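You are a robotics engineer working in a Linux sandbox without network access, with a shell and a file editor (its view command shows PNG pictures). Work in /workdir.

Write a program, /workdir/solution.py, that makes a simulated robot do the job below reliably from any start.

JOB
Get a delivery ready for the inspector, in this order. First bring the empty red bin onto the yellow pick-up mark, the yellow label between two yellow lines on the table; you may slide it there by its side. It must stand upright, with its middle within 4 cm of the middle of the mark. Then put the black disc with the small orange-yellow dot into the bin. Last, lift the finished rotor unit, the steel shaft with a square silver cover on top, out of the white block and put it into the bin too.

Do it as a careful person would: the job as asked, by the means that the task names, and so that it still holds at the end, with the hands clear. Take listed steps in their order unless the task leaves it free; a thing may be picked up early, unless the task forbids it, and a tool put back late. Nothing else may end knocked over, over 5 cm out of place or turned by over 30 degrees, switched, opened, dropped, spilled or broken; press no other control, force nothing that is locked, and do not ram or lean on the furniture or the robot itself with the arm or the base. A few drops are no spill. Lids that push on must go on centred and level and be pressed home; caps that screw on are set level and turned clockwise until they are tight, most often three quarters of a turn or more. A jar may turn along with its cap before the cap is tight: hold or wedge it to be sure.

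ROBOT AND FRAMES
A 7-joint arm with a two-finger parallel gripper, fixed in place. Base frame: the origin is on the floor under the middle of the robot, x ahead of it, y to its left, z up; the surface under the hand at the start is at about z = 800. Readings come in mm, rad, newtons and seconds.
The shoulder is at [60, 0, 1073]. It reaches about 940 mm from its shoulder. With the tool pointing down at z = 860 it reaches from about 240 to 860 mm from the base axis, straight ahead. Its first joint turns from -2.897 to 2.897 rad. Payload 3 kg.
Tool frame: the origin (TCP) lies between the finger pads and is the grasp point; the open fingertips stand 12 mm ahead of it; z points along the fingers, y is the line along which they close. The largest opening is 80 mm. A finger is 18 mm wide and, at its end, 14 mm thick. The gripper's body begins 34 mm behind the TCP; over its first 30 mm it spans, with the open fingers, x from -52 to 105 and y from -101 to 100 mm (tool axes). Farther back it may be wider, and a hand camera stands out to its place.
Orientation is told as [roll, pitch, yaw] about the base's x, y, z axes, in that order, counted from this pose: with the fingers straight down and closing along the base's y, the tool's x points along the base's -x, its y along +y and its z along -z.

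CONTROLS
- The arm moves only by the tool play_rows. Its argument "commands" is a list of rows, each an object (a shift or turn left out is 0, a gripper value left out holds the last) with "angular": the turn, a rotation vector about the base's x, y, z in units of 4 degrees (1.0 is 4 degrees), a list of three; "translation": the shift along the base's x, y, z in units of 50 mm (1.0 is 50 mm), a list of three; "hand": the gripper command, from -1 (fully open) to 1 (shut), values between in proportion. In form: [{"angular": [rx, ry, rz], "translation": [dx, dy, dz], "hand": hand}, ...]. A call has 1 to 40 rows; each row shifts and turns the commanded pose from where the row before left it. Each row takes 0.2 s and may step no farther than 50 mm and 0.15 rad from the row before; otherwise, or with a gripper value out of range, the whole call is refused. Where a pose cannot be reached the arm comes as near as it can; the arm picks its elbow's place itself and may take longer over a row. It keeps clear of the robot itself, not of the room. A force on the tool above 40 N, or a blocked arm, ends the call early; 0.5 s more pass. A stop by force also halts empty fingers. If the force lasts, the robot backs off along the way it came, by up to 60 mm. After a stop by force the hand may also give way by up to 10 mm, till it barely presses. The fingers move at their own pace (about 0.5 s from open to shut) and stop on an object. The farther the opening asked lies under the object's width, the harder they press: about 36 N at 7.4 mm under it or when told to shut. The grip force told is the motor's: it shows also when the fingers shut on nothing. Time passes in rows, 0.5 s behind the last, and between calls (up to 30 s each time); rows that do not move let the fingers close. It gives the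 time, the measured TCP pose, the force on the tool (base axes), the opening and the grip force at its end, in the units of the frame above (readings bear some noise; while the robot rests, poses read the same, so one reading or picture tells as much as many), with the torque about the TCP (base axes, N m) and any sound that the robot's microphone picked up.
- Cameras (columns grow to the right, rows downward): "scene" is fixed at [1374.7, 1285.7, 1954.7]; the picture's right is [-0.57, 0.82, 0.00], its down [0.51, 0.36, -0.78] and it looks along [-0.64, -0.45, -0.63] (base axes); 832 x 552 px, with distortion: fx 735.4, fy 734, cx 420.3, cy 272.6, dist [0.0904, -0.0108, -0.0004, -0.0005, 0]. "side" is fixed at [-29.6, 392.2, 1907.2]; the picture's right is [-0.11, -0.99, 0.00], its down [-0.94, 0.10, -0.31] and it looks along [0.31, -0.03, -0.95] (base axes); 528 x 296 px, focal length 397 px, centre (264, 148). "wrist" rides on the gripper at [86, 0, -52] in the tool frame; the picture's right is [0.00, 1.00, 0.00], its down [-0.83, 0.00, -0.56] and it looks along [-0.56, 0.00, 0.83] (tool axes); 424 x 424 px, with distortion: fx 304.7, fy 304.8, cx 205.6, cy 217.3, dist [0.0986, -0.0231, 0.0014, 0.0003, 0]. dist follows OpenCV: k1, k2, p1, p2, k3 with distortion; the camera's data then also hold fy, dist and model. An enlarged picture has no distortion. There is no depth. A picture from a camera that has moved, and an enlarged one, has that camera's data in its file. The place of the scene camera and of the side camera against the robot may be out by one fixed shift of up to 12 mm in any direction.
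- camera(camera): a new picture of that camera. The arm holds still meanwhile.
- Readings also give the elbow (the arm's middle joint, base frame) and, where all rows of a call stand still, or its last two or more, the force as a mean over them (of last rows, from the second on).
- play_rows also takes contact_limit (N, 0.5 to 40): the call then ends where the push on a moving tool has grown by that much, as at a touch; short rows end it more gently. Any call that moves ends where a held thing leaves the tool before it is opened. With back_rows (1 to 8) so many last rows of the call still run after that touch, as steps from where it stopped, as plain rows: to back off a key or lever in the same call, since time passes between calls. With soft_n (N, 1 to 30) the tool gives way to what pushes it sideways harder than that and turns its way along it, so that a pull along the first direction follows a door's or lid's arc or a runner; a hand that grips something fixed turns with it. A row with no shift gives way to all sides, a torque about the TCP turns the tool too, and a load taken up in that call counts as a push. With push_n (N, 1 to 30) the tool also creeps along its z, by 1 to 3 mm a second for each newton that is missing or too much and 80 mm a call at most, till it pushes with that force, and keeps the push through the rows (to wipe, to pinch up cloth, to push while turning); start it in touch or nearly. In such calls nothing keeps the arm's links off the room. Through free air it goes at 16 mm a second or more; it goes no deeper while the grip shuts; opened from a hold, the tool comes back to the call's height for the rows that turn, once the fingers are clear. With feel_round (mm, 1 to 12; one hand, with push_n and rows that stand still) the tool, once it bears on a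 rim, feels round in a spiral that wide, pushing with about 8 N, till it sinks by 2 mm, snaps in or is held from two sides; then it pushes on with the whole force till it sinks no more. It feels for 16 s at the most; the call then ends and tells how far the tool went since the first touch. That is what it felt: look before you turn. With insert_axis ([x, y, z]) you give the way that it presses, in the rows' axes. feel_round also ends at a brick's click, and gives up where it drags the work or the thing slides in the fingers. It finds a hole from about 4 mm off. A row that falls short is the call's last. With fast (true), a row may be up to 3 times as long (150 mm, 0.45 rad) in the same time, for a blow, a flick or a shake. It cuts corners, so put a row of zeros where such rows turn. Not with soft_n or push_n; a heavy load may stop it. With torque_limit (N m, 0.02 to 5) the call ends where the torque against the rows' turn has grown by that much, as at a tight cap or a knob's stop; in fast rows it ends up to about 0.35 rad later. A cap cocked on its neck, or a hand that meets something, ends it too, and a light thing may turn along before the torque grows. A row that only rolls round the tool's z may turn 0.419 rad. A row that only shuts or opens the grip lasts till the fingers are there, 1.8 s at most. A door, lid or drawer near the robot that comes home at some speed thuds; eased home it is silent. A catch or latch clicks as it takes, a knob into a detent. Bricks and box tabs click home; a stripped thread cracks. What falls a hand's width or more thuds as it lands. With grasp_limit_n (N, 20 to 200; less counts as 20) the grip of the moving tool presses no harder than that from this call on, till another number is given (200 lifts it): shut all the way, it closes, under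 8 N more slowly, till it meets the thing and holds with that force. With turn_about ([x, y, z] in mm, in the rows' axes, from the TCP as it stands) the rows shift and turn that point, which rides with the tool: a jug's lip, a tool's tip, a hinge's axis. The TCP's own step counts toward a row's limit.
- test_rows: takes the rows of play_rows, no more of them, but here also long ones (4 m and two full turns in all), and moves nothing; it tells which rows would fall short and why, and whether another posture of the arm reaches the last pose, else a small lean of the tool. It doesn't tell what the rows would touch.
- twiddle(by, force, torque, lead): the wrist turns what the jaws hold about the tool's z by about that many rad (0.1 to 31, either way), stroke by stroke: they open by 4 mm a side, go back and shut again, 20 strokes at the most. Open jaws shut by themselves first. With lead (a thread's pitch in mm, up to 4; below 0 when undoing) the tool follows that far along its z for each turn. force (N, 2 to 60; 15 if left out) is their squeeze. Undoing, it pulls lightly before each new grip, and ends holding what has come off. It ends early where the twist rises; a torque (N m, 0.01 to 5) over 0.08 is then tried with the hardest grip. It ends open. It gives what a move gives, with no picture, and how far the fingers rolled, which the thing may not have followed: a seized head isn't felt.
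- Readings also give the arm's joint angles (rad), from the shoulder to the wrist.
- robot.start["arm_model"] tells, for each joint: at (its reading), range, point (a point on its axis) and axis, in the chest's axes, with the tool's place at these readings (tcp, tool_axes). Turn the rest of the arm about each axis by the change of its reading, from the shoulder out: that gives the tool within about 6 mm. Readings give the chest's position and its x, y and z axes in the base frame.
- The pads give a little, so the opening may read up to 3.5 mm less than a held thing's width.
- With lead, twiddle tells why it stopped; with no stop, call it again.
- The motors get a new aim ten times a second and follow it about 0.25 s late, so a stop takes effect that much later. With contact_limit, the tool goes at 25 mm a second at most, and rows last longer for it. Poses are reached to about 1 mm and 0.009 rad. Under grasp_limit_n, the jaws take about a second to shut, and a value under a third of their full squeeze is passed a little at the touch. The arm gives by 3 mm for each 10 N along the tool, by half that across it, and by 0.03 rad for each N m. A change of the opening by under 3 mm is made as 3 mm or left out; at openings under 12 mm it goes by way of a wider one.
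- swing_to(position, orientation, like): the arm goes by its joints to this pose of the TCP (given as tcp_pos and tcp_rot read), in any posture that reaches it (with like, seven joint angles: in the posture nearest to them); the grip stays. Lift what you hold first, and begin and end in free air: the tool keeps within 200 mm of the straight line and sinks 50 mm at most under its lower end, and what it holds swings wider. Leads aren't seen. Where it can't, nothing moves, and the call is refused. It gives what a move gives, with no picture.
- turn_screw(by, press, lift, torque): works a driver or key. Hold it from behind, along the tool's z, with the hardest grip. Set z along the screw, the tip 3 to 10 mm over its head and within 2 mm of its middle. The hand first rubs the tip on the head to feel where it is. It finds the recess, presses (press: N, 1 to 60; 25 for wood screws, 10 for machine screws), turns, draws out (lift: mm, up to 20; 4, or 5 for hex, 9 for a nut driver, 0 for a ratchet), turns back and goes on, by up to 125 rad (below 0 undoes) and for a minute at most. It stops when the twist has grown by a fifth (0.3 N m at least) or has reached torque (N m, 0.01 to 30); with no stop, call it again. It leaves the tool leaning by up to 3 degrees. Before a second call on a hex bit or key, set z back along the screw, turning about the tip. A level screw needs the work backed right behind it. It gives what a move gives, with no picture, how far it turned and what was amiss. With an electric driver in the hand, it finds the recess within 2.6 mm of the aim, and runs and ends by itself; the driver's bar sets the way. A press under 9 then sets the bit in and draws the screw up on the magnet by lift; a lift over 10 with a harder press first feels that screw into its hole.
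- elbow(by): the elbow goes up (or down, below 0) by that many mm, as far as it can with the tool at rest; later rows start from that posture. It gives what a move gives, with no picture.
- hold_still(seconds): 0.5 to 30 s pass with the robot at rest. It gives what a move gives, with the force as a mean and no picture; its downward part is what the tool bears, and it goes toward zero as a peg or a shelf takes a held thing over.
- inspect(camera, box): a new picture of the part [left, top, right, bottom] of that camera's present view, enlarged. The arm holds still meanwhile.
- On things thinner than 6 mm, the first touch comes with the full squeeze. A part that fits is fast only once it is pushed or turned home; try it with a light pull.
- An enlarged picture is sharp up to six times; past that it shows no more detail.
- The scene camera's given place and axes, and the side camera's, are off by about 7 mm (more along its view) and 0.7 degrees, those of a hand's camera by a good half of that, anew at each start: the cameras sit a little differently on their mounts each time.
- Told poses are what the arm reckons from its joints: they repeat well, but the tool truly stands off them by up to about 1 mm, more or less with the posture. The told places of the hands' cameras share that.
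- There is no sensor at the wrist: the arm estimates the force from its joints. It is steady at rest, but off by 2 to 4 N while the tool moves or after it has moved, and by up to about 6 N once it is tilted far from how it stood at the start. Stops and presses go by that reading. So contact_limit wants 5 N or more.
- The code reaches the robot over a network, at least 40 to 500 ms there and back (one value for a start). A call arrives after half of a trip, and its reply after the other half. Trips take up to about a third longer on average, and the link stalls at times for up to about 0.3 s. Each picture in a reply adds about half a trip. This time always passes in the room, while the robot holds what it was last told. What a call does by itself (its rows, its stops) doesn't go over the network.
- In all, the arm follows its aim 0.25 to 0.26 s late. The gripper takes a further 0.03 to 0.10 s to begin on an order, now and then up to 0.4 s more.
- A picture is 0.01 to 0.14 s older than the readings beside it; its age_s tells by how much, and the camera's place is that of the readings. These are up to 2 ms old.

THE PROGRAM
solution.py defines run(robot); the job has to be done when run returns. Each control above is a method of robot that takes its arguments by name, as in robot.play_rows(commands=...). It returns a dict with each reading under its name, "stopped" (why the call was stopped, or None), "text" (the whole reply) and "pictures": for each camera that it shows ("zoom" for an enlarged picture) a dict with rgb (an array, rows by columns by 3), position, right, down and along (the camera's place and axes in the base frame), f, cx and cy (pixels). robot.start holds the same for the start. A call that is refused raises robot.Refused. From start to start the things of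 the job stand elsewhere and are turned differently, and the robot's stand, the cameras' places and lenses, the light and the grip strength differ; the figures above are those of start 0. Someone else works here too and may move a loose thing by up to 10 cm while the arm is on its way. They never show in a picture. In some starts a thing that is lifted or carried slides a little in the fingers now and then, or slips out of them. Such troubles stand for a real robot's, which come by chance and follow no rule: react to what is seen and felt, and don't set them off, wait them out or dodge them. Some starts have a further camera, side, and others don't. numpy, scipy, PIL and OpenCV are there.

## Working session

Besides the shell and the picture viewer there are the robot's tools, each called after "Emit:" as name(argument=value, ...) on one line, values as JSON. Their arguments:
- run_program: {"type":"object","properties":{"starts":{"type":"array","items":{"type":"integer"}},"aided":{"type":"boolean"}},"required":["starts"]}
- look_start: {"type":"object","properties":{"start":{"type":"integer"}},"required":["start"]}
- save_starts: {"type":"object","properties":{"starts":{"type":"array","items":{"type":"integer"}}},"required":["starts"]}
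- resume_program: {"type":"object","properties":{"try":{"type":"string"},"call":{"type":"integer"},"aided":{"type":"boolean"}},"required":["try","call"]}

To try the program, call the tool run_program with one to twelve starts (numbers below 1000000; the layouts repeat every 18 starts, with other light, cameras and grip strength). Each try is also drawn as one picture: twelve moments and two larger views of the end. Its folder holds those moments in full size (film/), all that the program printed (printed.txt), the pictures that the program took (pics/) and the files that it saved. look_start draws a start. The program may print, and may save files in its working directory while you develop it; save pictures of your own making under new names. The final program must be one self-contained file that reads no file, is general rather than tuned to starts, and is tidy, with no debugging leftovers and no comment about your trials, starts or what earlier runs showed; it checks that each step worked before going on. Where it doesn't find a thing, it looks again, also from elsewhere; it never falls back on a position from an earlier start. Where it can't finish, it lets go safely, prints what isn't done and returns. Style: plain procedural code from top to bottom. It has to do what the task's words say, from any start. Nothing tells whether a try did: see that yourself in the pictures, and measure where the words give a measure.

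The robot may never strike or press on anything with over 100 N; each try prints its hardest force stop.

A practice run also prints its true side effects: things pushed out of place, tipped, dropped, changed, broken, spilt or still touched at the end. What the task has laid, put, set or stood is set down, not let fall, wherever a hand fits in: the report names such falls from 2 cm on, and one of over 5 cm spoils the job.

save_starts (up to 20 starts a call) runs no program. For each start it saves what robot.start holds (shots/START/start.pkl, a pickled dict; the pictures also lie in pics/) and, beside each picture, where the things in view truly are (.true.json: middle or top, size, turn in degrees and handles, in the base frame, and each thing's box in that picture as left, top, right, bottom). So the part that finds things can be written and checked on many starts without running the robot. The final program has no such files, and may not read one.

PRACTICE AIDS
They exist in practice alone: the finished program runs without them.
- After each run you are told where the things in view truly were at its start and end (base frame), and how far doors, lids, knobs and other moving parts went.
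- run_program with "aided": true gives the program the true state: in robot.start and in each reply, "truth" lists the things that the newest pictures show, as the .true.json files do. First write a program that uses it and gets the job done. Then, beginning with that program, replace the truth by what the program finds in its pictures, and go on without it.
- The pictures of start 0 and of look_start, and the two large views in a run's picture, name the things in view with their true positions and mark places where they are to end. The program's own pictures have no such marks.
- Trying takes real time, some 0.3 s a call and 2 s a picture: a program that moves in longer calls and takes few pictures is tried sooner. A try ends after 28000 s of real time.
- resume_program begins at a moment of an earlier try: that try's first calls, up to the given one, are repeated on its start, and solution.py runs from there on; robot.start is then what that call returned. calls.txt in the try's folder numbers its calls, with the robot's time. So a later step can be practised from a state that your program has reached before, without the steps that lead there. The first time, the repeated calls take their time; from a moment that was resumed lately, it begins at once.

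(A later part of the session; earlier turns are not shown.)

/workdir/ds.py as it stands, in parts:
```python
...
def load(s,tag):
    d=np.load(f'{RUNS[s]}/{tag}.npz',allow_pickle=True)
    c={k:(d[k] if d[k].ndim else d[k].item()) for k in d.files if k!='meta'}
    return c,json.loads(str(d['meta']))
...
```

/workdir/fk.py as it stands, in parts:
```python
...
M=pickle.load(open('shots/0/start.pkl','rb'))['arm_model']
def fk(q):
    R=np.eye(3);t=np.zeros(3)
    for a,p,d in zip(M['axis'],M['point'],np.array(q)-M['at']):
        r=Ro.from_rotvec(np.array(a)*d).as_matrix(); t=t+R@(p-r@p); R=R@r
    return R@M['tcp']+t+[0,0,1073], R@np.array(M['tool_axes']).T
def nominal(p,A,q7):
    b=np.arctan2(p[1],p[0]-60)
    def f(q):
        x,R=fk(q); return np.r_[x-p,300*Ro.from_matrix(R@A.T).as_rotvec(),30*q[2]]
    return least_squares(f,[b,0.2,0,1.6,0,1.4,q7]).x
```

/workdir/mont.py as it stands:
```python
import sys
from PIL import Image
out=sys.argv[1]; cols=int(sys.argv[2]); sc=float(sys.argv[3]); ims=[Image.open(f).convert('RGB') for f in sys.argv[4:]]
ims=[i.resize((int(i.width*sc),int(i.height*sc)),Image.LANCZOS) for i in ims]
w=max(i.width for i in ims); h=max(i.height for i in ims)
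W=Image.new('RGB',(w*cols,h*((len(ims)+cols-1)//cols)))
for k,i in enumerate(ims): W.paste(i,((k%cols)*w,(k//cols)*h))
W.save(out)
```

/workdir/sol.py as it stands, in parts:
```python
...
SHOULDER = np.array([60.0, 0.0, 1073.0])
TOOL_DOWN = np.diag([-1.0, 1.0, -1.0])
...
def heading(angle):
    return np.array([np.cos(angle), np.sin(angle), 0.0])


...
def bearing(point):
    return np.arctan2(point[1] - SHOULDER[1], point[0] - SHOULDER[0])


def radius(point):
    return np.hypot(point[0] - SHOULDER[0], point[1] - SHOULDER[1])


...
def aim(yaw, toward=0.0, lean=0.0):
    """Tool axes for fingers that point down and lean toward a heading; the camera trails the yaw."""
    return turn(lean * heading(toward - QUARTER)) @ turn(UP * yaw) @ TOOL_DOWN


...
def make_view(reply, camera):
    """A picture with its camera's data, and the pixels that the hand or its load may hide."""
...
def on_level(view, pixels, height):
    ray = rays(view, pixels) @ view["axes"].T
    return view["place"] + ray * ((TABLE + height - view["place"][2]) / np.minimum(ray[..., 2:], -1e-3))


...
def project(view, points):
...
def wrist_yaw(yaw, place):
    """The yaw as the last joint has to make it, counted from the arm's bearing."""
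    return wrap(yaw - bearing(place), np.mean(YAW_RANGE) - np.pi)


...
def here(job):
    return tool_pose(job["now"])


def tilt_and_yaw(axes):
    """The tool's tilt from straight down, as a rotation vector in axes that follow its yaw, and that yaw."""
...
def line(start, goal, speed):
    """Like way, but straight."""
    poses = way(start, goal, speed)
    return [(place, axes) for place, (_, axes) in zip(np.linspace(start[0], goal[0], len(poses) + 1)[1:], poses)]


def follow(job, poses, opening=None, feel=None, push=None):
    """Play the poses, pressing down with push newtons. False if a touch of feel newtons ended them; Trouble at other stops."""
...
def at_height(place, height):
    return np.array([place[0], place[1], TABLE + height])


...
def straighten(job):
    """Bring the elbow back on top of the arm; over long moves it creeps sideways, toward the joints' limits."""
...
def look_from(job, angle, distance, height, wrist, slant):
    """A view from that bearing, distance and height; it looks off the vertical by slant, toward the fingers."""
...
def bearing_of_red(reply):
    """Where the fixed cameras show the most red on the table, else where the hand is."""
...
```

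Emit:
look_start(start=116)

```text
clock: 0.0
tcp_pos: [-134.4, 387.7, 1221.5]
tcp_rot: [0.002, 0.0, 0.0]
wrist_force: [0.0, 0.0, 0.0]
ft_torque: [0.0, 0.0, 0.0]
finger_gap: 79.9
finger_force: 0.0
joint angles: [0.691, -0.84, 0.899, 2.049, 0.625, 1.672, 1.463]
elbow: [-135.9, -78.0, 1322.0]
chest position: [-0.1, -0.1, 1073.0]
chest axes: [[1.0, 0.0, 0.0], [0.0, 1.0, 0.0], [0.0, 0.0, 1.0]]
pictures: runs/042_start116/pics/000_scene.png, runs/042_start116/pics/000_wrist.png, runs/042_start116/pics/000_side.png
```

View /workdir/runs/042_start116/pics/000_scene.png

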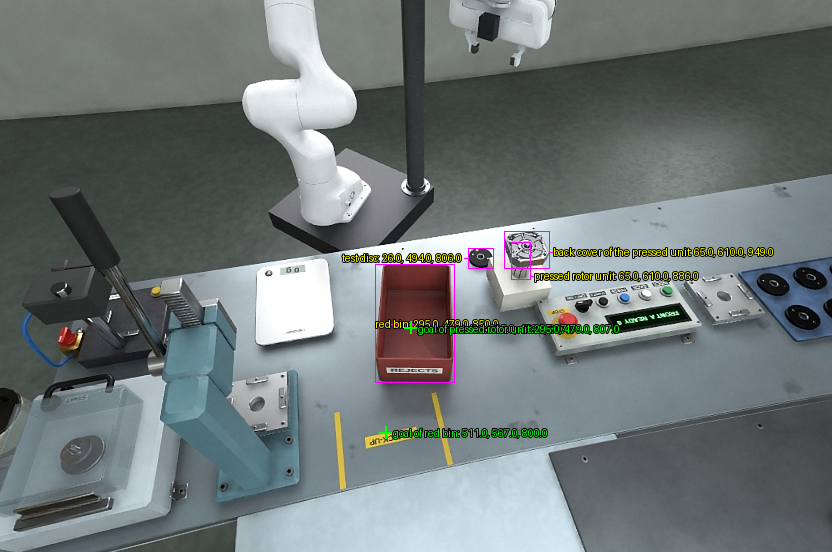

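View /workdir/runs/042_start116/pics/000_side.png

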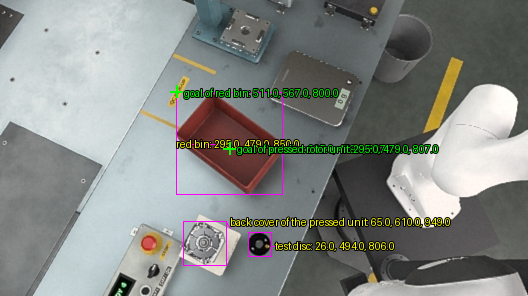

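```bash
cd /workdir && ls runs | tail -30; cat runs/039_start116/calls.txt | head -20; cat runs/039_start116/printed.txt; cat fk.py | head -60; python -c "
import pickle
s=pickle.load(open('shots/116/start.pkl','rb'))
print(s.keys()); print(s['arm_model'])"
```

```text
036_start97
036_start98
036_start99
037_start104
037_start105
037_start106
037_start107
037_start108
037_start109
037_start110
037_start111
037_start112
037_start113
037_start114
037_start115
038_start108
039_start116
039_start117
039_start118
039_start119
039_start120
039_start121
039_start122
039_start123
039_start124
039_start125
039_start126
039_start127
041_start116
042_start116
1 2.5 s play_rows
2 4.0 s play_rows
3 5.0 s play_rows
4 6.0 s play_rows
5 7.0 s play_rows
Trouble: the arm fell short of its aim.
Trouble: the arm fell short of its aim.
Trouble: the arm fell short of its aim.
Trouble: the arm fell short of its aim.
Trouble: the arm fell short of its aim.
Not done: the bin is not on the mark; the disc is not in the bin; the rotor unit is not in the bin.
import pickle,numpy as np
from scipy.spatial.transform import Rotation as Ro
from scipy.optimize import least_squares
M=pickle.load(open('shots/0/start.pkl','rb'))['arm_model']
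def fk(q):
    R=np.eye(3);t=np.zeros(3)
    for a,p,d in zip(M['axis'],M['point'],np.array(q)-M['at']):
        r=Ro.from_rotvec(np.array(a)*d).as_matrix(); t=t+R@(p-r@p); R=R@r
    return R@M['tcp']+t+[0,0,1073], R@np.array(M['tool_axes']).T
def nominal(p,A,q7):
    b=np.arctan2(p[1],p[0]-60)
    def f(q):
        x,R=fk(q); return np.r_[x-p,300*Ro.from_matrix(R@A.T).as_rotvec(),30*q[2]]
    return least_squares(f,[b,0.2,0,1.6,0,1.4,q7]).x
dict_keys(['stopped', 'text', 'clock', 'tcp_pos', 'tcp_rot', 'wrist_force', 'ft_torque', 'finger_gap', 'finger_force', 'joint angles', 'elbow', 'chest position', 'chest axes', 'pictures', 'arm_model'])
{'at': [0.69063, -0.83898, 0.89919, 2.04989, 0.62553, 1.67203, 1.46293], 'range': [[-2.86234, 2.86234], [-1.72788, 1.72788], [-2.86234, 2.86234], [0.10472, 3.03687], [-2.86234, 2.86234], [-0.57596, 3.12414], [-3.64774, 2.07694]], 'point': [[60.0, 0.0, 0.0], [60.0, 0.0, 0.0], [-121.2, -149.8, 211.1], [-135.9, -78.1, 249.3], [-143.9, 300.0, 355.4], [-143.9, 300.0, 355.4], [-134.5, 387.7, 248.5]], 'axis': [[0.0, 0.0, 1.0], [-0.637, 0.7708, 0.0], [-0.5735, -0.4739, 0.6682], [-0.7996, 0.1465, -0.5824], [0.1062, 0.989, 0.1029], [-0.9943, 0.1068, 0.0], [0.0002, 0.0019, -1.0]], 'slides': [False, False, False, False, False, False, False], 'tcp': [-134.5, 387.8, 148.5], 'tool_axes': [[-1.0, -0.0008, -0.0002], [-0.0008, 1.0, 0.0019], [0.0002, 0.0019, -1.0]]}
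```

```bash
cd /workdir && ls shots | tr '\n' ' '; cat > t20.py <<'E'
import pickle,numpy as np,glob,os
import sol
for d in sorted(glob.glob('shots/*'),key=lambda x:int(os.path.basename(x))):
    s=pickle.load(open(d+'/start.pkl','rb'))
    p=s['tcp_pos']
    side=s['pictures'].get('side')
    print(os.path.basename(d), np.round(p), round(sol.bearing(p),2), round(sol.radius(p)), np.round(s['joint angles'],2), None if side is None else np.round(side['position']))
s=pickle.load(open('shots/116/start.pkl','rb'))
v=sol.make_view(s,'scene')
for z in (-60,-80,-40): print(sol.on_level(v,np.array([416,187.]),z))
E
python t20.py; cat src/b_pictures.py | head -70
```

```text
0 1 10 11 116 12 13 14 15 16 17 2 3 4 5 6 7 8 9 0 [ 367.  381. 1133.] 0.89 490 [ 0.87 -0.22  0.02  2.15  0.    1.21  0.89] [ -30.  392. 1907.]
1 [ 393.  125. 1112.] 0.36 356 [ 0.33 -0.63  0.03  2.56  0.02  1.21  0.34] [ 437.  270. 1981.]
2 [  26.  510. 1164.] 1.64 511 [ 0.76 -0.24  0.8   2.01  0.18  1.3   1.5 ] [ 311.  308. 1925.]
3 [ 424.  258. 1123.] 0.62 446 [ 0.61 -0.34  0.    2.3   0.    1.18  0.61] [ 435.  460. 1913.]
4 [ 391.  288. 1128.] 0.72 438 [ 0.71 -0.37  0.    2.31  0.    1.2   0.72] [ 674.   60. 1939.]
5 [ 395.  140. 1134.] 0.39 363 [ 0.35 -0.62  0.04  2.5   0.02  1.26  0.38] [ 520.  142. 1824.]
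6 [ 220.  431. 1202.] 1.21 460 [ 1.22 -0.32  0.    2.08  0.    1.38  1.22] [ 227.  503. 1928.]
7 [ 202.  521. 1150.] 1.3 540 [ 1.29 -0.07  0.01  1.94  0.    1.27  1.3 ] [ 298.  674. 1909.]
8 [ -38.  484. 1114.] 1.77 494 [ 0.78 -0.32  0.9   2.17  0.27  1.19  1.55] [ 304.  416. 1918.]
9 [ 207.  403. 1123.] 1.22 429 [ 1.21 -0.4   0.01  2.35  0.    1.19  1.22] [ 490.  213. 1890.]
10 [ 105.  456. 1121.] 1.47 458 [ 1.25 -0.31  0.2   2.27  0.07  1.18  1.42] [ 399.  605. 1906.]
11 [ -36.  412. 1145.] 1.8 423 [ 1.15 -0.51  0.55  2.31  0.27  1.28  1.56] [ -34.  669. 1916.]
12 [ 342.  358. 1183.] 0.9 455 [ 0.87 -0.33  0.03  2.14  0.01  1.34  0.89] [ 125.  680. 1926.]
13 [ 387.  -15. 1192.] -0.05 327 [-0.   -0.74 -0.03  2.43 -0.02  1.45 -0.02] [ 247.  152. 1933.]
14 [ 346. -162. 1131.] -0.52 329 [-0.26 -0.76 -0.21  2.58 -0.15  1.31 -0.37] [ 494.  -38. 1881.]
15 [ 466.  144. 1135.] 0.34 430 [ 0.3  -0.4   0.04  2.32  0.02  1.22  0.33] [  84.  358. 1866.]
16 [-105.  474. 1136.] 1.91 502 [ 1.33 -0.21  0.53  2.1   0.11  1.22  1.82] [ 239.  455. 1911.]
17 [ 342.  428. 1120.] 0.99 512 [ 0.97 -0.14  0.01  2.1   0.    1.18  0.99] [ 455.  787. 1799.]
116 [-134.  388. 1222.] 2.04 434 [ 0.69 -0.84  0.9   2.05  0.62  1.67  1.46] [ -20.  496. 1891.]
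[-172.63003387  183.50453952  740.        ]
[-191.5283822   170.76462192  720.        ]
[-153.73168553  196.24445712  760.        ]
# ---------------------------------------------------------------- pictures

def make_view(reply, camera):
    """A picture with its camera's data, and the pixels that the hand or its load may hide."""
    picture = reply["pictures"][camera]
    view = {"rgb": np.asarray(picture["rgb"], np.float32)[..., :3],
            "place": np.array(picture["position"], float),
            "axes": np.array([picture["right"], picture["down"], picture["along"]], float).T,
            "focal": np.array([picture["f"], picture.get("fy", picture["f"])], float),
            "centre": np.array([picture["cx"], picture["cy"]], float),
            "dist": np.array(picture.get("dist", np.zeros(5)), float)}
    rows, columns = np.indices(view["rgb"].shape[:2])
    view["free"] = np.ones(rows.shape, bool)
    if camera == "wrist":
        place, axes = tool_pose(reply)
        ray = rays(view, np.stack([columns, rows], -1)) @ view["axes"].T @ axes
        at_fingers = CAMERA_PLACE - ray * (CAMERA_PLACE[0] / np.minimum(ray[..., :1], -1e-3))
        between = (np.abs(at_fingers[..., 1]) < 24) & (reply["finger_gap"] > 75)
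        view["free"] = (at_fingers[..., 2] > (26 if reply["finger_gap"] > 75 else 56)) | between
    return view


def corrected(view, mount):
    """The view with its camera shifted and turned by mount, in the camera's own axes."""
    return dict(view, place=view["place"] + view["axes"] @ mount[:3], axes=view["axes"] @ turn(mount[3:6]))


def rays(view, pixels):
    """The rays through pixels, in the camera's axes, at depth 1."""
    bent = (np.asarray(pixels, float) - view["centre"]) / view["focal"]
    flat = cv2.undistortPoints(bent.reshape(-1, 1, 2), np.eye(3), view["dist"]).reshape(bent.shape)
    return np.concatenate([flat, np.ones_like(flat[..., :1])], -1)


def on_level(view, pixels, height):
    ray = rays(view, pixels) @ view["axes"].T
    return view["place"] + ray * ((TABLE + height - view["place"][2]) / np.minimum(ray[..., 2:], -1e-3))


def flatten(view, points):
    local = (points - view["place"]) @ view["axes"]
    return local[..., :2] / np.maximum(local[..., 2:], 5.0)


def project(view, points):
    flat = np.clip(flatten(view, points), -1.3, 1.3)
    x, y = flat[..., 0], flat[..., 1]
    k1, k2, p1, p2, k3 = view["dist"]
    r2 = x * x + y * y
    swell = 1 + r2 * (k1 + r2 * (k2 + r2 * k3))
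    bent = np.stack([x * swell + 2 * p1 * x * y + p2 * (r2 + 2 * x * x),
                     y * swell + 2 * p2 * x * y + p1 * (r2 + 2 * y * y)], -1)
    return bent * view["focal"] + view["centre"]


def sample(image, pixels):
    """The image's values at an array of pixels with two leading axes; zero outside it."""
    return cv2.remap(image.astype(np.float32), pixels.astype(np.float32), None, cv2.INTER_LINEAR)


def ground(middle, half, step, height=0.0):
    """A square grid of points on a level."""
    ticks = np.arange(-half, half + step / 2, step)
    x, y = np.meshgrid(middle[0] + ticks, middle[1] + ticks)
    return np.stack([x, y, np.full_like(x, TABLE + height)], -1)


def colours(view):
    """Red, green and blue, smoothed a little."""
    return cv2.GaussianBlur(view["rgb"], (0, 0), 0.7).transpose(2, 0, 1)
```

```bash
cd /workdir && python mont.py v/m.png 3 0.6 shots/0/pics/000_scene.png shots/2/pics/000_scene.png shots/8/pics/000_scene.png shots/11/pics/000_scene.png shots/16/pics/000_scene.png shots/14/pics/000_scene.png && echo ok
```

```text
ok
```

View /workdir/v/m.png

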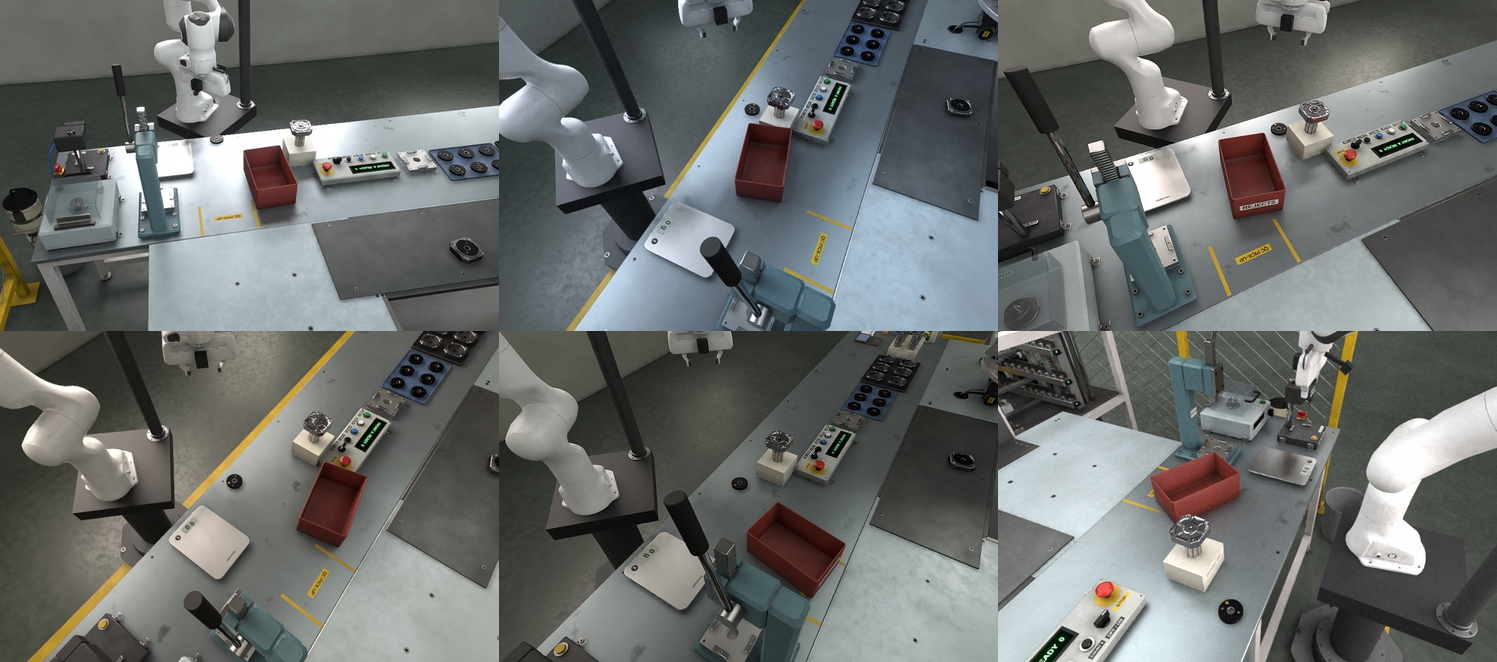

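```bash
cd /workdir && cp sol.py /tmp/sol_keep.py && cat sol.py > solution.py && cat >> solution.py <<'E'


def run(robot):
    job = {"robot": robot, "now": robot.start, "load": None, "fixtures": None}
    def show(tag):
        n = job["now"]
        print(tag, np.round(n["tcp_pos"]), np.round(n["joint angles"], 2), np.round(n["elbow"]), n["stopped"], round(n["clock"],1))
    show("start")
    try:
        straighten(job)
    except Exception as e:
        print("EXC", e)
    show("straight")
    print(job["now"]["text"][:300])
    try:
        look_from(job, bearing_of_red(robot.start), 380, 500, 0.0, 0.52)
    except Exception as e:
        print("EXC", e)
    show("looked")
E
```

```text
(no output)
```

Emit:
run_program(starts=[116,16,11,8])

```text
start 116: the program ran to its end; ended at 3 s after 2 calls; force stops 0; side effects: none; picture: runs/043_start116/film.png
truly, at the start (base frame, mm): red bin middle [295.0, 479.0, 850.0], turned 123.0 degrees; yellow pick-up mark top [511.0, 567.0, 800.0], turned -45.0 degrees; test disc middle [26.0, 494.0, 806.0], turned -125.0 degrees; pressed rotor unit middle [65.0, 610.0, 886.0], turned -45.0 degrees; back cover of the pressed unit middle [65.0, 610.0, 949.0], turned to 0.0 degrees (shut 0.0, open 360.0)
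truly, at the end (base frame, mm): red bin middle [295.0, 479.0, 850.0], turned 123.0 degrees; yellow pick-up mark top [511.0, 567.0, 800.0], turned -45.0 degrees; test disc middle [26.0, 494.0, 806.0], turned -125.0 degrees; pressed rotor unit middle [65.0, 610.0, 886.0], turned -45.0 degrees; back cover of the pressed unit middle [65.0, 610.0, 949.0], turned to 0.0 degrees (shut 0.0, open 360.0)
truly, parts that move: back cover of the pressed unit turns from 0 (shut) to 360 (open) degrees: 0 at the start, 0 to 0 on the way, 0 at the end
start [-134.  388. 1222.] [ 0.69 -0.84  0.9   2.05  0.62  1.67  1.46] [-136.  -78. 1322.] None 0.0
EXC it found no way there; nothing moved
straight [-134.  388. 1222.] [ 0.69 -0.84  0.9   2.05  0.62  1.67  1.46] [-136.  -78. 1322.] None 0.0
clock: 0.0
tcp_pos: [-134.4, 387.7, 1221.5]
tcp_rot: [0.002, 0.0, 0.0]
wrist_force: [0.0, 0.0, 0.0]
ft_torque: [0.0, 0.0, 0.0]
finger_gap: 79.9
finger_force: 0.0
joint angles: [0.691, -0.84, 0.899, 2.049, 0.625, 1.672, 1.463]
elbow: [-135.9, -78.0, 1322.0]
chest position: [-0.1, -0.1, 1073.0]
chest 
EXC the arm fell short of its aim
looked [ -61.  422. 1226.] [-0.14 -1.48  0.77  1.94  1.12  2.27  0.64] [-238.  101. 1161.] None 2.7

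start 16: the program ran to its end; ended at 5 s after 3 calls; force stops 0; side effects: none; picture: runs/043_start16/film.png
truly, at the start (base frame, mm): red bin middle [496.0, 614.0, 850.0], turned 125.0 degrees; yellow pick-up mark top [581.0, 638.0, 800.0], turned -45.0 degrees; test disc middle [166.0, 530.0, 806.0], turned -63.0 degrees; pressed rotor unit middle [138.0, 678.0, 886.0], turned -45.0 degrees; back cover of the pressed unit middle [138.0, 678.0, 949.0], turned to 0.0 degrees (shut 0.0, open 360.0); white unit stand middle [138.0, 678.0, 834.0], turned -45.0 degrees
truly, at the end (base frame, mm): red bin middle [496.0, 614.0, 850.0], turned 125.0 degrees; yellow pick-up mark top [581.0, 638.0, 800.0], turned -45.0 degrees; test disc middle [166.0, 530.0, 806.0], turned -63.0 degrees; pressed rotor unit middle [138.0, 678.0, 886.0], turned -45.0 degrees; arbor press ram middle [679.0, 396.0, 1123.0], slid to 0.0 (shut 0.0, open 39.0); arbor press lever middle [715.0, 368.0, 1228.0], turned to -0.0 degrees (shut 0.0, open 90.0)
truly, parts that move: back cover of the pressed unit turns from 0 (shut) to 360 (open) degrees: 0 at the start, 0 to 0 on the way, 0 at the end; arbor press ram slides from 0 (shut) to 39 (open) mm: 0 at the start, 0 to 0 on the way, 0 at the end; arbor press lever turns from 0 (shut) to 90 (open) degrees: -0 at the start, -0 to -0 on the way, -0 at the end
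start [-105.  474. 1136.] [ 1.33 -0.21  0.53  2.1   0.11  1.22  1.82] [  20.   13. 1397.] None 0.0
straight [-105.  474. 1136.] [ 1.5  -0.2   0.38  2.1   0.08  1.22  1.84] [  31.   16. 1398.] None 1.1
clock: 1.1
tcp_pos: [-104.6, 473.9, 1135.9]
tcp_rot: [0.002, 0.0, 0.0]
wrist_force: [0.9, -0.4, 1.1]
ft_torque: [0.07, 0.08, -0.01]
finger_gap: 80.0
finger_force: 0.0
joint angles: [1.497, -0.195, 0.38, 2.105, 0.075, 1.216, 1.845]
elbow: [31.1, 16.0, 1398.1]
chest position: [-0.0, -0.1, 1072.8]
ches
EXC 'mount'
looked [ 325.  378. 1242.] [ 1.26 -0.27 -0.26  1.9  -0.06  1.57  0.05] [  78.  -12. 1399.] None 4.4

start 11: the program ran to its end; ended at 4 s after 3 calls; force stops 0; side effects: none; picture: runs/043_start11/film.png
truly, at the start (base frame, mm): red bin middle [310.0, 766.0, 850.0], turned -123.0 degrees; yellow pick-up mark top [546.0, 673.0, 800.0], turned -45.0 degrees; test disc middle [150.0, 459.0, 806.0], turned -71.0 degrees; pressed rotor unit middle [51.0, 765.0, 886.0], turned -45.0 degrees; back cover of the pressed unit middle [51.0, 765.0, 949.0], turned to 0.0 degrees (shut 0.0, open 360.0)
truly, at the end (base frame, mm): red bin middle [310.0, 766.0, 850.0], turned -123.0 degrees; yellow pick-up mark top [546.0, 673.0, 800.0], turned -45.0 degrees; test disc middle [150.0, 459.0, 806.0], turned -71.0 degrees; pressed rotor unit middle [51.0, 765.0, 886.0], turned -45.0 degrees; arbor press ram middle [643.0, 432.0, 1123.0], slid to 0.0 (shut 0.0, open 39.0)
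truly, parts that move: back cover of the pressed unit turns from 0 (shut) to 360 (open) degrees: 0 at the start, 0 to 0 on the way, 0 at the end; arbor press ram slides from 0 (shut) to 39 (open) mm: 0 at the start, 0 to 0 on the way, 0 at the end
start [ -36.  412. 1145.] [ 1.15 -0.51  0.55  2.31  0.27  1.28  1.56] [ -17.  -67. 1383.] None 0.0
straight [ -36.  412. 1145.] [ 1.34 -0.47  0.39  2.32  0.18  1.26  1.64] [  13.  -65. 1390.] None 1.1
clock: 1.1
tcp_pos: [-35.7, 411.8, 1144.8]
tcp_rot: [0.0, 0.0, 0.0]
wrist_force: [0.0, 1.2, 0.8]
ft_torque: [-0.08, -0.08, 0.05]
finger_gap: 79.9
finger_force: 0.1
joint angles: [1.342, -0.466, 0.391, 2.316, 0.18, 1.265, 1.642]
elbow: [12.9, -64.9, 1390.2]
chest position: [0.1, -0.0, 1073.1]
chest a
EXC 'mount'
looked [ 210.  437. 1242.] [ 1.31 -0.25 -0.06  1.89 -0.01  1.58  0.01] [  65.   -0. 1400.] None 4.0

start 8: the program ran to its end; ended at 5 s after 3 calls; force stops 0; side effects: none; picture: runs/043_start8/film.png
truly, at the start (base frame, mm): red bin middle [295.0, 479.0, 850.0], turned 123.0 degrees; yellow pick-up mark top [510.0, 567.0, 800.0], turned -45.0 degrees; test disc middle [26.0, 494.0, 806.0], turned -125.0 degrees; pressed rotor unit middle [65.0, 610.0, 886.0], turned -45.0 degrees; back cover of the pressed unit middle [65.0, 610.0, 949.0], turned to 0.0 degrees (shut 0.0, open 360.0); white unit stand middle [65.0, 610.0, 834.0], turned -45.0 degrees; press power switch middle [53.0, 761.0, 844.0], turned to 90.0 degrees (shut 0.0, open 90.0); red emergency stop middle [120.0, 750.0, 858.0], slid to 0.0 (shut 0.0, open 8.0); counter reset button middle [15.0, 793.0, 839.0], slid to -0.0 (shut 0.0, open 4.0); press button middle [-20.0, 829.0, 839.0], slid to -0.0 (shut 0.0, open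 4.0)
truly, at the end (base frame, mm): red bin middle [295.0, 479.0, 850.0], turned 123.0 degrees; yellow pick-up mark top [510.0, 567.0, 800.0], turned -45.0 degrees; test disc middle [26.0, 494.0, 806.0], turned -125.0 degrees; pressed rotor unit middle [65.0, 610.0, 886.0], turned -45.0 degrees; arbor press ram middle [608.0, 326.0, 1123.0], slid to 0.0 (shut 0.0, open 39.0); arbor press lever middle [644.0, 298.0, 1228.0], turned to -0.0 degrees (shut 0.0, open 90.0); back cover of the pressed unit middle [65.0, 610.0, 949.0], turned to 0.0 degrees (shut 0.0, open 360.0)
truly, parts that move: back cover of the pressed unit turns from 0 (shut) to 360 (open) degrees: 0 at the start, 0 to 0 on the way, 0 at the end; press power switch turns from 0 (shut) to 90 (open) degrees: 90 at the start, 90 to 90 on the way, 90 at the end; red emergency stop slides from 0 (shut) to 8 (open) mm: 0 at the start, 0 to 0 on the way, 0 at the end; counter reset button slides from 0 (shut) to 4 (open) mm: -0 at the start, -0 to -0 on the way, -0 at the end; press button slides from 0 (shut) to 4 (open) mm: -0 at the start, -0 to -0 on the way, -0 at the end; arbor press ram slides from 0 (shut) to 39 (open) mm: 0 at the start, 0 to 0 on the way, 0 at the end; arbor press lever turns from 0 (shut) to 90 (open) degrees: -0 at the start, -0 to -0 on the way, -0 at the end
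start [ -38.  484. 1114.] [ 0.78 -0.32  0.9   2.17  0.27  1.19  1.55] [ -23.    9. 1389.] None 0.0
straight [ -38.  484. 1114.] [ 1.5  -0.2   0.26  2.18  0.06  1.16  1.72] [  40.   17. 1399.] None 1.9
clock: 1.9
tcp_pos: [-37.8, 484.0, 1114.1]
tcp_rot: [0.002, 0.005, -0.002]
wrist_force: [-0.2, -0.5, -1.0]
ft_torque: [0.04, -0.02, 0.13]
finger_gap: 80.0
finger_force: 0.1
joint angles: [1.496, -0.201, 0.257, 2.176, 0.061, 1.157, 1.724]
elbow: [39.9, 17.1, 1399.0]
chest position: [0.2, 0.1, 1073.1]
EXC 'mount'
looked [ 270.  411. 1243.] [ 1.34 -0.26 -0.2   1.9  -0.05  1.57  0.04] [  75.   -8. 1399.] None 4.5
```

```bash
cd /workdir && cat sol.py > solution.py && cat >> solution.py <<'E'


def swing(job, place, axes):
    angle = bearing(place)
    like = [angle, 0, 0, 1.9, 0, 1.5, -wrist_yaw(tilt_and_yaw(axes)[1], place)]
    job["now"] = job["robot"].swing_to(position=place.tolist(), like=like,
                                       orientation=Rotation.from_matrix(axes @ TOOL_DOWN).as_euler("xyz").tolist())

def run(robot):
    job = {"robot": robot, "now": robot.start, "load": None, "fixtures": None, "mount": np.zeros(6)}
    def show(tag):
        n = job["now"]
        print(tag, np.round(n["tcp_pos"]), np.round(n["tcp_rot"],2), np.round(n["joint angles"], 2), np.round(n["elbow"]), n["stopped"], round(n["clock"],1))
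    show("start")
    for angle, yaw, r in ((1.3, 0.0, 500), (1.3, 1.3, 500), (1.5, 0, 560), (1.0, 0, 500), (1.0,1.0,500)):
        try:
            swing(job, at_height(SHOULDER + r * heading(angle), 420), aim(yaw))
            show(f"swung {angle} {yaw} {r}")
            break
        except Exception as e:
            print("EXC", angle, yaw, r, e)
    try:
        look_from(job, 1.1, 380, 500, 0.0, 0.52)
    except Exception as e:
        print("EXC", e)
    show("looked")
E
```

```text
(no output)
```

Emit:
run_program(starts=[116])

```text
start 116: the program ran to its end; ended at 4 s after 6 calls; force stops 0; side effects: none; picture: runs/044_start116/film.png
truly, at the start (base frame, mm): red bin middle [295.0, 479.0, 850.0], turned 123.0 degrees; yellow pick-up mark top [511.0, 567.0, 800.0], turned -45.0 degrees; test disc middle [26.0, 494.0, 806.0], turned -125.0 degrees; pressed rotor unit middle [65.0, 610.0, 886.0], turned -45.0 degrees; back cover of the pressed unit middle [65.0, 610.0, 949.0], turned to 0.0 degrees (shut 0.0, open 360.0)
truly, at the end (base frame, mm): red bin middle [295.0, 479.0, 850.0], turned 123.0 degrees; yellow pick-up mark top [511.0, 567.0, 800.0], turned -45.0 degrees; test disc middle [26.0, 494.0, 806.0], turned -125.0 degrees; pressed rotor unit middle [65.0, 610.0, 886.0], turned -45.0 degrees; back cover of the pressed unit middle [65.0, 610.0, 949.0], turned to 0.0 degrees (shut 0.0, open 360.0)
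truly, parts that move: back cover of the pressed unit turns from 0 (shut) to 360 (open) degrees: 0 at the start, 0 to 0 on the way, 0 at the end
start [-134.  388. 1222.] [0. 0. 0.] [ 0.69 -0.84  0.9   2.05  0.62  1.67  1.46] [-136.  -78. 1322.] None 0.0
EXC 1.3 0.0 500 it found no way there; nothing moved
EXC 1.3 1.3 500 it found no way there; nothing moved
EXC 1.5 0 560 it found no way there; nothing moved
EXC 1.0 0 500 it found no way there; nothing moved
EXC 1.0 1.0 500 it found no way there; nothing moved
EXC the arm fell short of its aim
looked [ -61.  422. 1225.] [-0.    0.02  0.22] [-0.14 -1.48  0.77  1.93  1.12  2.27  0.64] [-238.  101. 1162.] None 3.9
```

Emit:
resume_program(try="039_start116", call=1)

```text
start 116: the program ran to its end; ended at 6 s after 6 calls; force stops 0; side effects: none; picture: runs/045_start116/film.png
truly, at the start (base frame, mm): red bin middle [295.0, 479.0, 850.0], turned 123.0 degrees; yellow pick-up mark top [511.0, 567.0, 800.0], turned -45.0 degrees; test disc middle [26.0, 494.0, 806.0], turned -125.0 degrees; pressed rotor unit middle [65.0, 610.0, 886.0], turned -45.0 degrees; back cover of the pressed unit middle [65.0, 610.0, 949.0], turned to 0.0 degrees (shut 0.0, open 360.0)
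truly, at the end (base frame, mm): red bin middle [295.0, 479.0, 850.0], turned 123.0 degrees; yellow pick-up mark top [511.0, 567.0, 800.0], turned -45.0 degrees; test disc middle [26.0, 494.0, 806.0], turned -125.0 degrees; pressed rotor unit middle [65.0, 610.0, 886.0], turned -45.0 degrees; back cover of the pressed unit middle [65.0, 610.0, 949.0], turned to 0.0 degrees (shut 0.0, open 360.0); white unit stand middle [65.0, 610.0, 834.0], turned -45.0 degrees
truly, parts that move: back cover of the pressed unit turns from 0 (shut) to 360 (open) degrees: 0 at the start, 0 to 0 on the way, 0 at the end
start [ -60.  422. 1225.] [-0.    0.02  0.23] [-0.14 -1.48  0.77  1.93  1.12  2.27  0.64] [-238.  101. 1162.] None 2.5
EXC 1.3 0.0 500 it found no way there; nothing moved
EXC 1.3 1.3 500 it found no way there; nothing moved
EXC 1.5 0 560 it found no way there; nothing moved
EXC 1.0 0 500 it found no way there; nothing moved
EXC 1.0 1.0 500 it found no way there; nothing moved
EXC the arm fell short of its aim
looked [ -29.  432. 1228.] [0.   0.02 0.32] [-0.25 -1.48  0.76  1.92  1.14  2.3   0.47] [-226.  131. 1159.] None 5.4
```

```bash
cd /workdir && cat sol.py > solution.py && cat >> solution.py <<'E'


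def rows_of(job, poses):
    rows, (place, axes) = [], here(job)
    for next_place, next_axes in poses:
        rows.append({"translation": ((next_place - place) / 50).tolist(),
                     "angular": (Rotation.from_matrix(next_axes @ axes.T).as_rotvec() / np.radians(4)).tolist()})
        place, axes = next_place, next_axes
    return rows

def run(robot):
    job = {"robot": robot, "now": robot.start, "load": None, "fixtures": None, "mount": np.zeros(6)}
    def show(tag):
        n = job["now"]
        print(tag, np.round(n["tcp_pos"]), np.round(n["tcp_rot"],2), np.round(n["joint angles"], 2), np.round(n["elbow"]), n["stopped"], round(n["clock"],1))
    show("start")
    p, a = here(job)
    for tag, d in (("+y", [0,180,0]), ("+x", [300,0,0]), ("+x+y", [250,150,0]), ("down", [0,0,-100]), ("+x+y down", [250,150,-80])):
        r = robot.test_rows(commands=rows_of(job, line((p,a),(p+d,a),190)))
        print(tag, r["text"][:260].replace("\n"," | "))
    try:
        job["now"] = robot.elbow(by=80)
        print(job["now"]["text"][:100].replace("\n"," | "))
    except Exception as e:
        print("EXC", e)
    show("elbow")
    try:
        for _ in range(4):
            p, a = here(job)
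            follow(job, line((p,a),(p+[60,40,0],a),190))
            show("moved")
        straighten(job)
        show("straight")
        look_from(job, 1.1, 380, 500, 0.0, 0.52)
    except Exception as e:
        print("EXC", e)
    show("looked")
E
```

```text
(no output)
```

Emit:
run_program(starts=[116])

```text
start 116: the program ran to its end; ended at 7 s after 9 calls; force stops 0; side effects: none; picture: runs/046_start116/film.png
truly, at the start (base frame, mm): red bin middle [295.0, 479.0, 850.0], turned 123.0 degrees; yellow pick-up mark top [511.0, 567.0, 800.0], turned -45.0 degrees; test disc middle [26.0, 494.0, 806.0], turned -125.0 degrees; pressed rotor unit middle [65.0, 610.0, 886.0], turned -45.0 degrees; back cover of the pressed unit middle [65.0, 610.0, 949.0], turned to 0.0 degrees (shut 0.0, open 360.0)
truly, at the end (base frame, mm): red bin middle [295.0, 479.0, 850.0], turned 123.0 degrees; yellow pick-up mark top [511.0, 567.0, 800.0], turned -45.0 degrees; test disc middle [26.0, 494.0, 806.0], turned -125.0 degrees; pressed rotor unit middle [65.0, 610.0, 886.0], turned -45.0 degrees; back cover of the pressed unit middle [65.0, 610.0, 949.0], turned to 0.0 degrees (shut 0.0, open 360.0); white unit stand middle [65.0, 610.0, 834.0], turned -45.0 degrees
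truly, parts that move: back cover of the pressed unit turns from 0 (shut) to 360 (open) degrees: 0 at the start, 0 to 0 on the way, 0 at the end
start [-134.  388. 1222.] [0. 0. 0.] [ 0.69 -0.84  0.9   2.05  0.62  1.67  1.46] [-136.  -78. 1322.] None 0.0
+y would fall short: row 4, 5 (row 4: the arm would meet the robot's body; short by 12.0 mm and 0.0 rad; another posture of the arm reaches the last pose)
+x would fall short: row 3, 5, 6, 7, 8, 9 (row 3: the arm would meet the robot's body; short by 11.0 mm and 0.0 rad; another posture of the arm reaches the last pose)
+x+y would fall short: row 4, 5, 6, 7, 8, 9 (row 4: the arm would meet the robot's body; short by 9.0 mm and 0.0 rad; another posture of the arm reaches the last pose)
down every row is in reach
+x+y down would fall short: row 5, 6, 7, 8, 9 (row 5: the arm would meet the robot's body; short by 20.0 mm and 0.0 rad; another posture of the arm reaches the last pose)
clock: 2.3 | tcp_pos: [-134.4, 387.7, 1221.5] | tcp_rot: [0.002, 0.0, 0.002] | wrist_force: [0.0, 0.0, 0.0
elbow [-134.  388. 1222.] [0. 0. 0.] [ 0.69 -0.84  0.9   2.05  0.62  1.67  1.46] [-136.  -78. 1322.] None 2.3
moved [ -75.  428. 1221.] [-0.  0.  0.] [-0.05 -1.41  0.83  1.93  1.09  2.18  0.94] [-240.   76. 1178.] None 4.5
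moved [ -34.  455. 1222.] [0. 0. 0.] [-0.23 -1.45  0.82  1.88  1.15  2.23  0.84] [-225.  128. 1167.] None 6.0
EXC the arm fell short of its aim
looked [ -34.  454. 1222.] [ 0. -0.  0.] [-0.23 -1.45  0.81  1.88  1.15  2.23  0.84] [-226.  127. 1167.] None 7.0
```

```bash
cd /workdir && cat > t21.py <<'E'
from fk import *
import sol
q0=np.array([0.691,-0.84,0.899,2.049,0.625,1.672,1.463])
def pts(q):
    R=np.eye(3);t=np.zeros(3);out=[]
    for a,p,d in zip(M['axis'],M['point'],np.array(q)-M['at']):
        out.append(R@p+t+[0,0,1073])
        r=Ro.from_rotvec(np.array(a)*d).as_matrix(); t=t+R@(p-r@p); R=R@r
    return np.array(out)
for ang,yaw,r in((1.3,0,500),(1.0,1.0,500)):
    p=sol.at_height(sol.SHOULDER+r*sol.heading(ang),420)
    q1=nominal(p,sol.aim(yaw),ang-yaw); print(np.round(q1,2))
    for s in np.linspace(0,1,6):
        q=q0+s*(q1-q0); P=pts(q)
        print(np.round(fk(q)[0]), np.round(np.hypot(*(P[:,:2]-[-172,183]).T)))
E
python t21.py
cat sol.py > solution.py && cat >> solution.py <<'E'


def rows_of(job, poses):
    rows, (place, axes) = [], here(job)
    for next_place, next_axes in poses:
        rows.append({"translation": ((next_place - place) / 50).tolist(),
                     "angular": (Rotation.from_matrix(next_axes @ axes.T).as_rotvec() / np.radians(4)).tolist()})
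        place, axes = next_place, next_axes
    return rows

def swing(job, place, axes):
    angle = bearing(place)
    like = [angle, 0, 0, 1.9, 0, 1.5, -wrist_yaw(tilt_and_yaw(axes)[1], place)]
    job["now"] = job["robot"].swing_to(position=place.tolist(), like=like,
                                       orientation=Rotation.from_matrix(axes @ TOOL_DOWN).as_euler("xyz").tolist())

def run(robot):
    job = {"robot": robot, "now": robot.start, "load": None, "fixtures": None, "mount": np.zeros(6)}
    def show(tag):
        n = job["now"]
        print(tag, np.round(n["tcp_pos"]), np.round(n["tcp_rot"],2), np.round(n["joint angles"], 2), np.round(n["elbow"]), n["stopped"], round(n["clock"],1))
    show("start")
    p, a = here(job)
    for tag, ds in (("down, out", [[0,0,-150],[250,150,-150]]), ("down, +y, +x", [[0,0,-150],[0,200,-150],[300,200,-150]]), ("up", [[0,0,150],[250,150,150]]), ("-x+y", [[-50,200,0],[300,250,0]])):
        poses = [(p,a)]
        for d in ds:
            poses += line(poses[-1],(p+d,a),240)
        r = robot.test_rows(commands=rows_of(job, poses[1:]))
        print(tag, r["text"][:260].replace("\n"," | "))
    for _ in range(4):
        p, a = here(job)
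        try:
            follow(job, [(p+[12,25,0],a)])
            show("moved")
            swing(job, at_height(SHOULDER + 500 * heading(1.3), 420), aim(0))
            show("swung")
            break
        except Exception as e:
            print("EXC", e)
E
```

```text
[ 1.3  -0.19 -0.    1.9   0.    1.43  1.3 ]
[-135.  388. 1222.] [295. 295. 337. 264. 120. 120. 208.]
[ -80.  397. 1269.] [295. 295. 345. 274. 146. 146. 229.]
[ -13.  415. 1291.] [295. 295. 347. 282. 204. 204. 277.]
[  58.  437. 1287.] [295. 295. 345. 287. 274. 274. 341.]
[ 128.  461. 1261.] [295. 295. 337. 289. 342. 342. 409.]
[ 194.  482. 1220.] [295. 295. 324. 288. 404. 404. 472.]
[ 1.   -0.19  0.    1.9   0.    1.43  0.  ]
[-135.  388. 1222.] [295. 295. 337. 264. 120. 120. 208.]
[ -56.  405. 1269.] [295. 295. 334. 264. 164. 164. 247.]
[  37.  420. 1291.] [295. 295. 329. 267. 238. 238. 313.]
[ 136.  431. 1287.] [295. 295. 323. 273. 323. 323. 393.]
[ 235.  432. 1261.] [295. 295. 315. 283. 407. 407. 477.]
[ 330.  421. 1220.] [295. 295. 307. 294. 483. 483. 556.]
```

Emit:
run_program(starts=[116])

```text
start 116: the program ran to its end; ended at 7 s after 12 calls; force stops 0; side effects: none; picture: runs/047_start116/film.png
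truly, at the start (base frame, mm): red bin middle [295.0, 479.0, 850.0], turned 123.0 degrees; yellow pick-up mark top [511.0, 567.0, 800.0], turned -45.0 degrees; test disc middle [26.0, 494.0, 806.0], turned -125.0 degrees; pressed rotor unit middle [65.0, 610.0, 886.0], turned -45.0 degrees; back cover of the pressed unit middle [65.0, 610.0, 949.0], turned to 0.0 degrees (shut 0.0, open 360.0)
truly, at the end (base frame, mm): red bin middle [295.0, 479.0, 850.0], turned 123.0 degrees; yellow pick-up mark top [511.0, 567.0, 800.0], turned -45.0 degrees; test disc middle [26.0, 494.0, 806.0], turned -125.0 degrees; pressed rotor unit middle [65.0, 610.0, 886.0], turned -45.0 degrees; back cover of the pressed unit middle [65.0, 610.0, 949.0], turned to 0.0 degrees (shut 0.0, open 360.0); white unit stand middle [65.0, 610.0, 834.0], turned -45.0 degrees
truly, parts that move: back cover of the pressed unit turns from 0 (shut) to 360 (open) degrees: 0 at the start, 0 to 0 on the way, 0 at the end
start [-134.  388. 1222.] [0. 0. 0.] [ 0.69 -0.84  0.9   2.05  0.62  1.67  1.46] [-136.  -78. 1322.] None 0.0
down, out would fall short: row 9, 10, 11 (row 9: the arm would meet the robot's body; short by 14.0 mm and 0.0 rad; another posture of the arm reaches the last pose)
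down, +y, +x would fall short: row 9, 10, 11, 12, 13, 14, 15, 16 (row 9: the arm would meet the robot's body; short by 30.0 mm and 0.0 rad; another posture of the arm reaches the last pose)
up would fall short: row 1, 2, 3, 4, 7, 8, 9, 10, 11 (row 1: the arm would meet the robot's body; short by 8.0 mm and 0.0 rad; another posture of the arm reaches the last pose)
-x+y would fall short: row 4, 5, 6, 7, 8, 9, 10, 11, 12, 13 (row 4: the arm would meet the robot's body; short by 22.0 mm and 0.0 rad; another posture of the arm reaches the last pose)
moved [-122.  413. 1222.] [ 0. -0.  0.] [ 0.24 -1.2   0.92  1.95  0.94  1.97  1.17] [-224.   -3. 1234.] None 2.7
EXC it found no way there; nothing moved
moved [-110.  438. 1221.] [ 0. -0.  0.] [ 0.05 -1.31  0.9   1.88  1.05  2.08  1.08] [-235.   49. 1204.] None 4.2
EXC it found no way there; nothing moved
moved [ -98.  463. 1221.] [ 0. -0.  0.] [-0.09 -1.37  0.89  1.81  1.14  2.15  1.03] [-232.   90. 1188.] None 5.8
EXC it found no way there; nothing moved
moved [ -87.  488. 1222.] [ 0. -0.  0.] [-0.15 -1.33  0.93  1.75  1.15  2.13  1.04] [-222.  108. 1197.] None 7.0
EXC it found no way there; nothing moved
```

```bash
cd /workdir && cat > t22.py <<'E'
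import pickle,numpy as np,cv2
import sol
from PIL import Image
ims=[]
for n in (116,2,11,14):
    s=pickle.load(open(f'shots/{n}/start.pkl','rb'))
    v=sol.make_view(s,'scene')
    im=v['rgb'].astype(np.uint8).copy()
    for (x,y),c in (((-172,183),(255,0,0)),((60,0),(0,255,0))):
        P=np.array([[x,y,z] for z in range(740,1700,40)],float)
        for u in sol.project(v,P): cv2.circle(im,tuple(int(a) for a in u),3,c,-1)
    ims.append(im)
Image.fromarray(np.vstack([np.hstack(ims[:2]),np.hstack(ims[2:])])).resize((1248,828)).save('v/m.png')
E
python t22.py && ls runs/047_start116 runs/047_start116/film
```

```text
runs/047_start116:
calls.txt
film
film.png
pics
printed.txt
solution.py

runs/047_start116/film:
00_0s.png
01_0s.png
02_0s.png
03_6s.png
04_6s.png
05_6s.png
06_6s.png
07_6s.png
08_6s.png
09_7s.png
10_7s.png
11_7s.png
```

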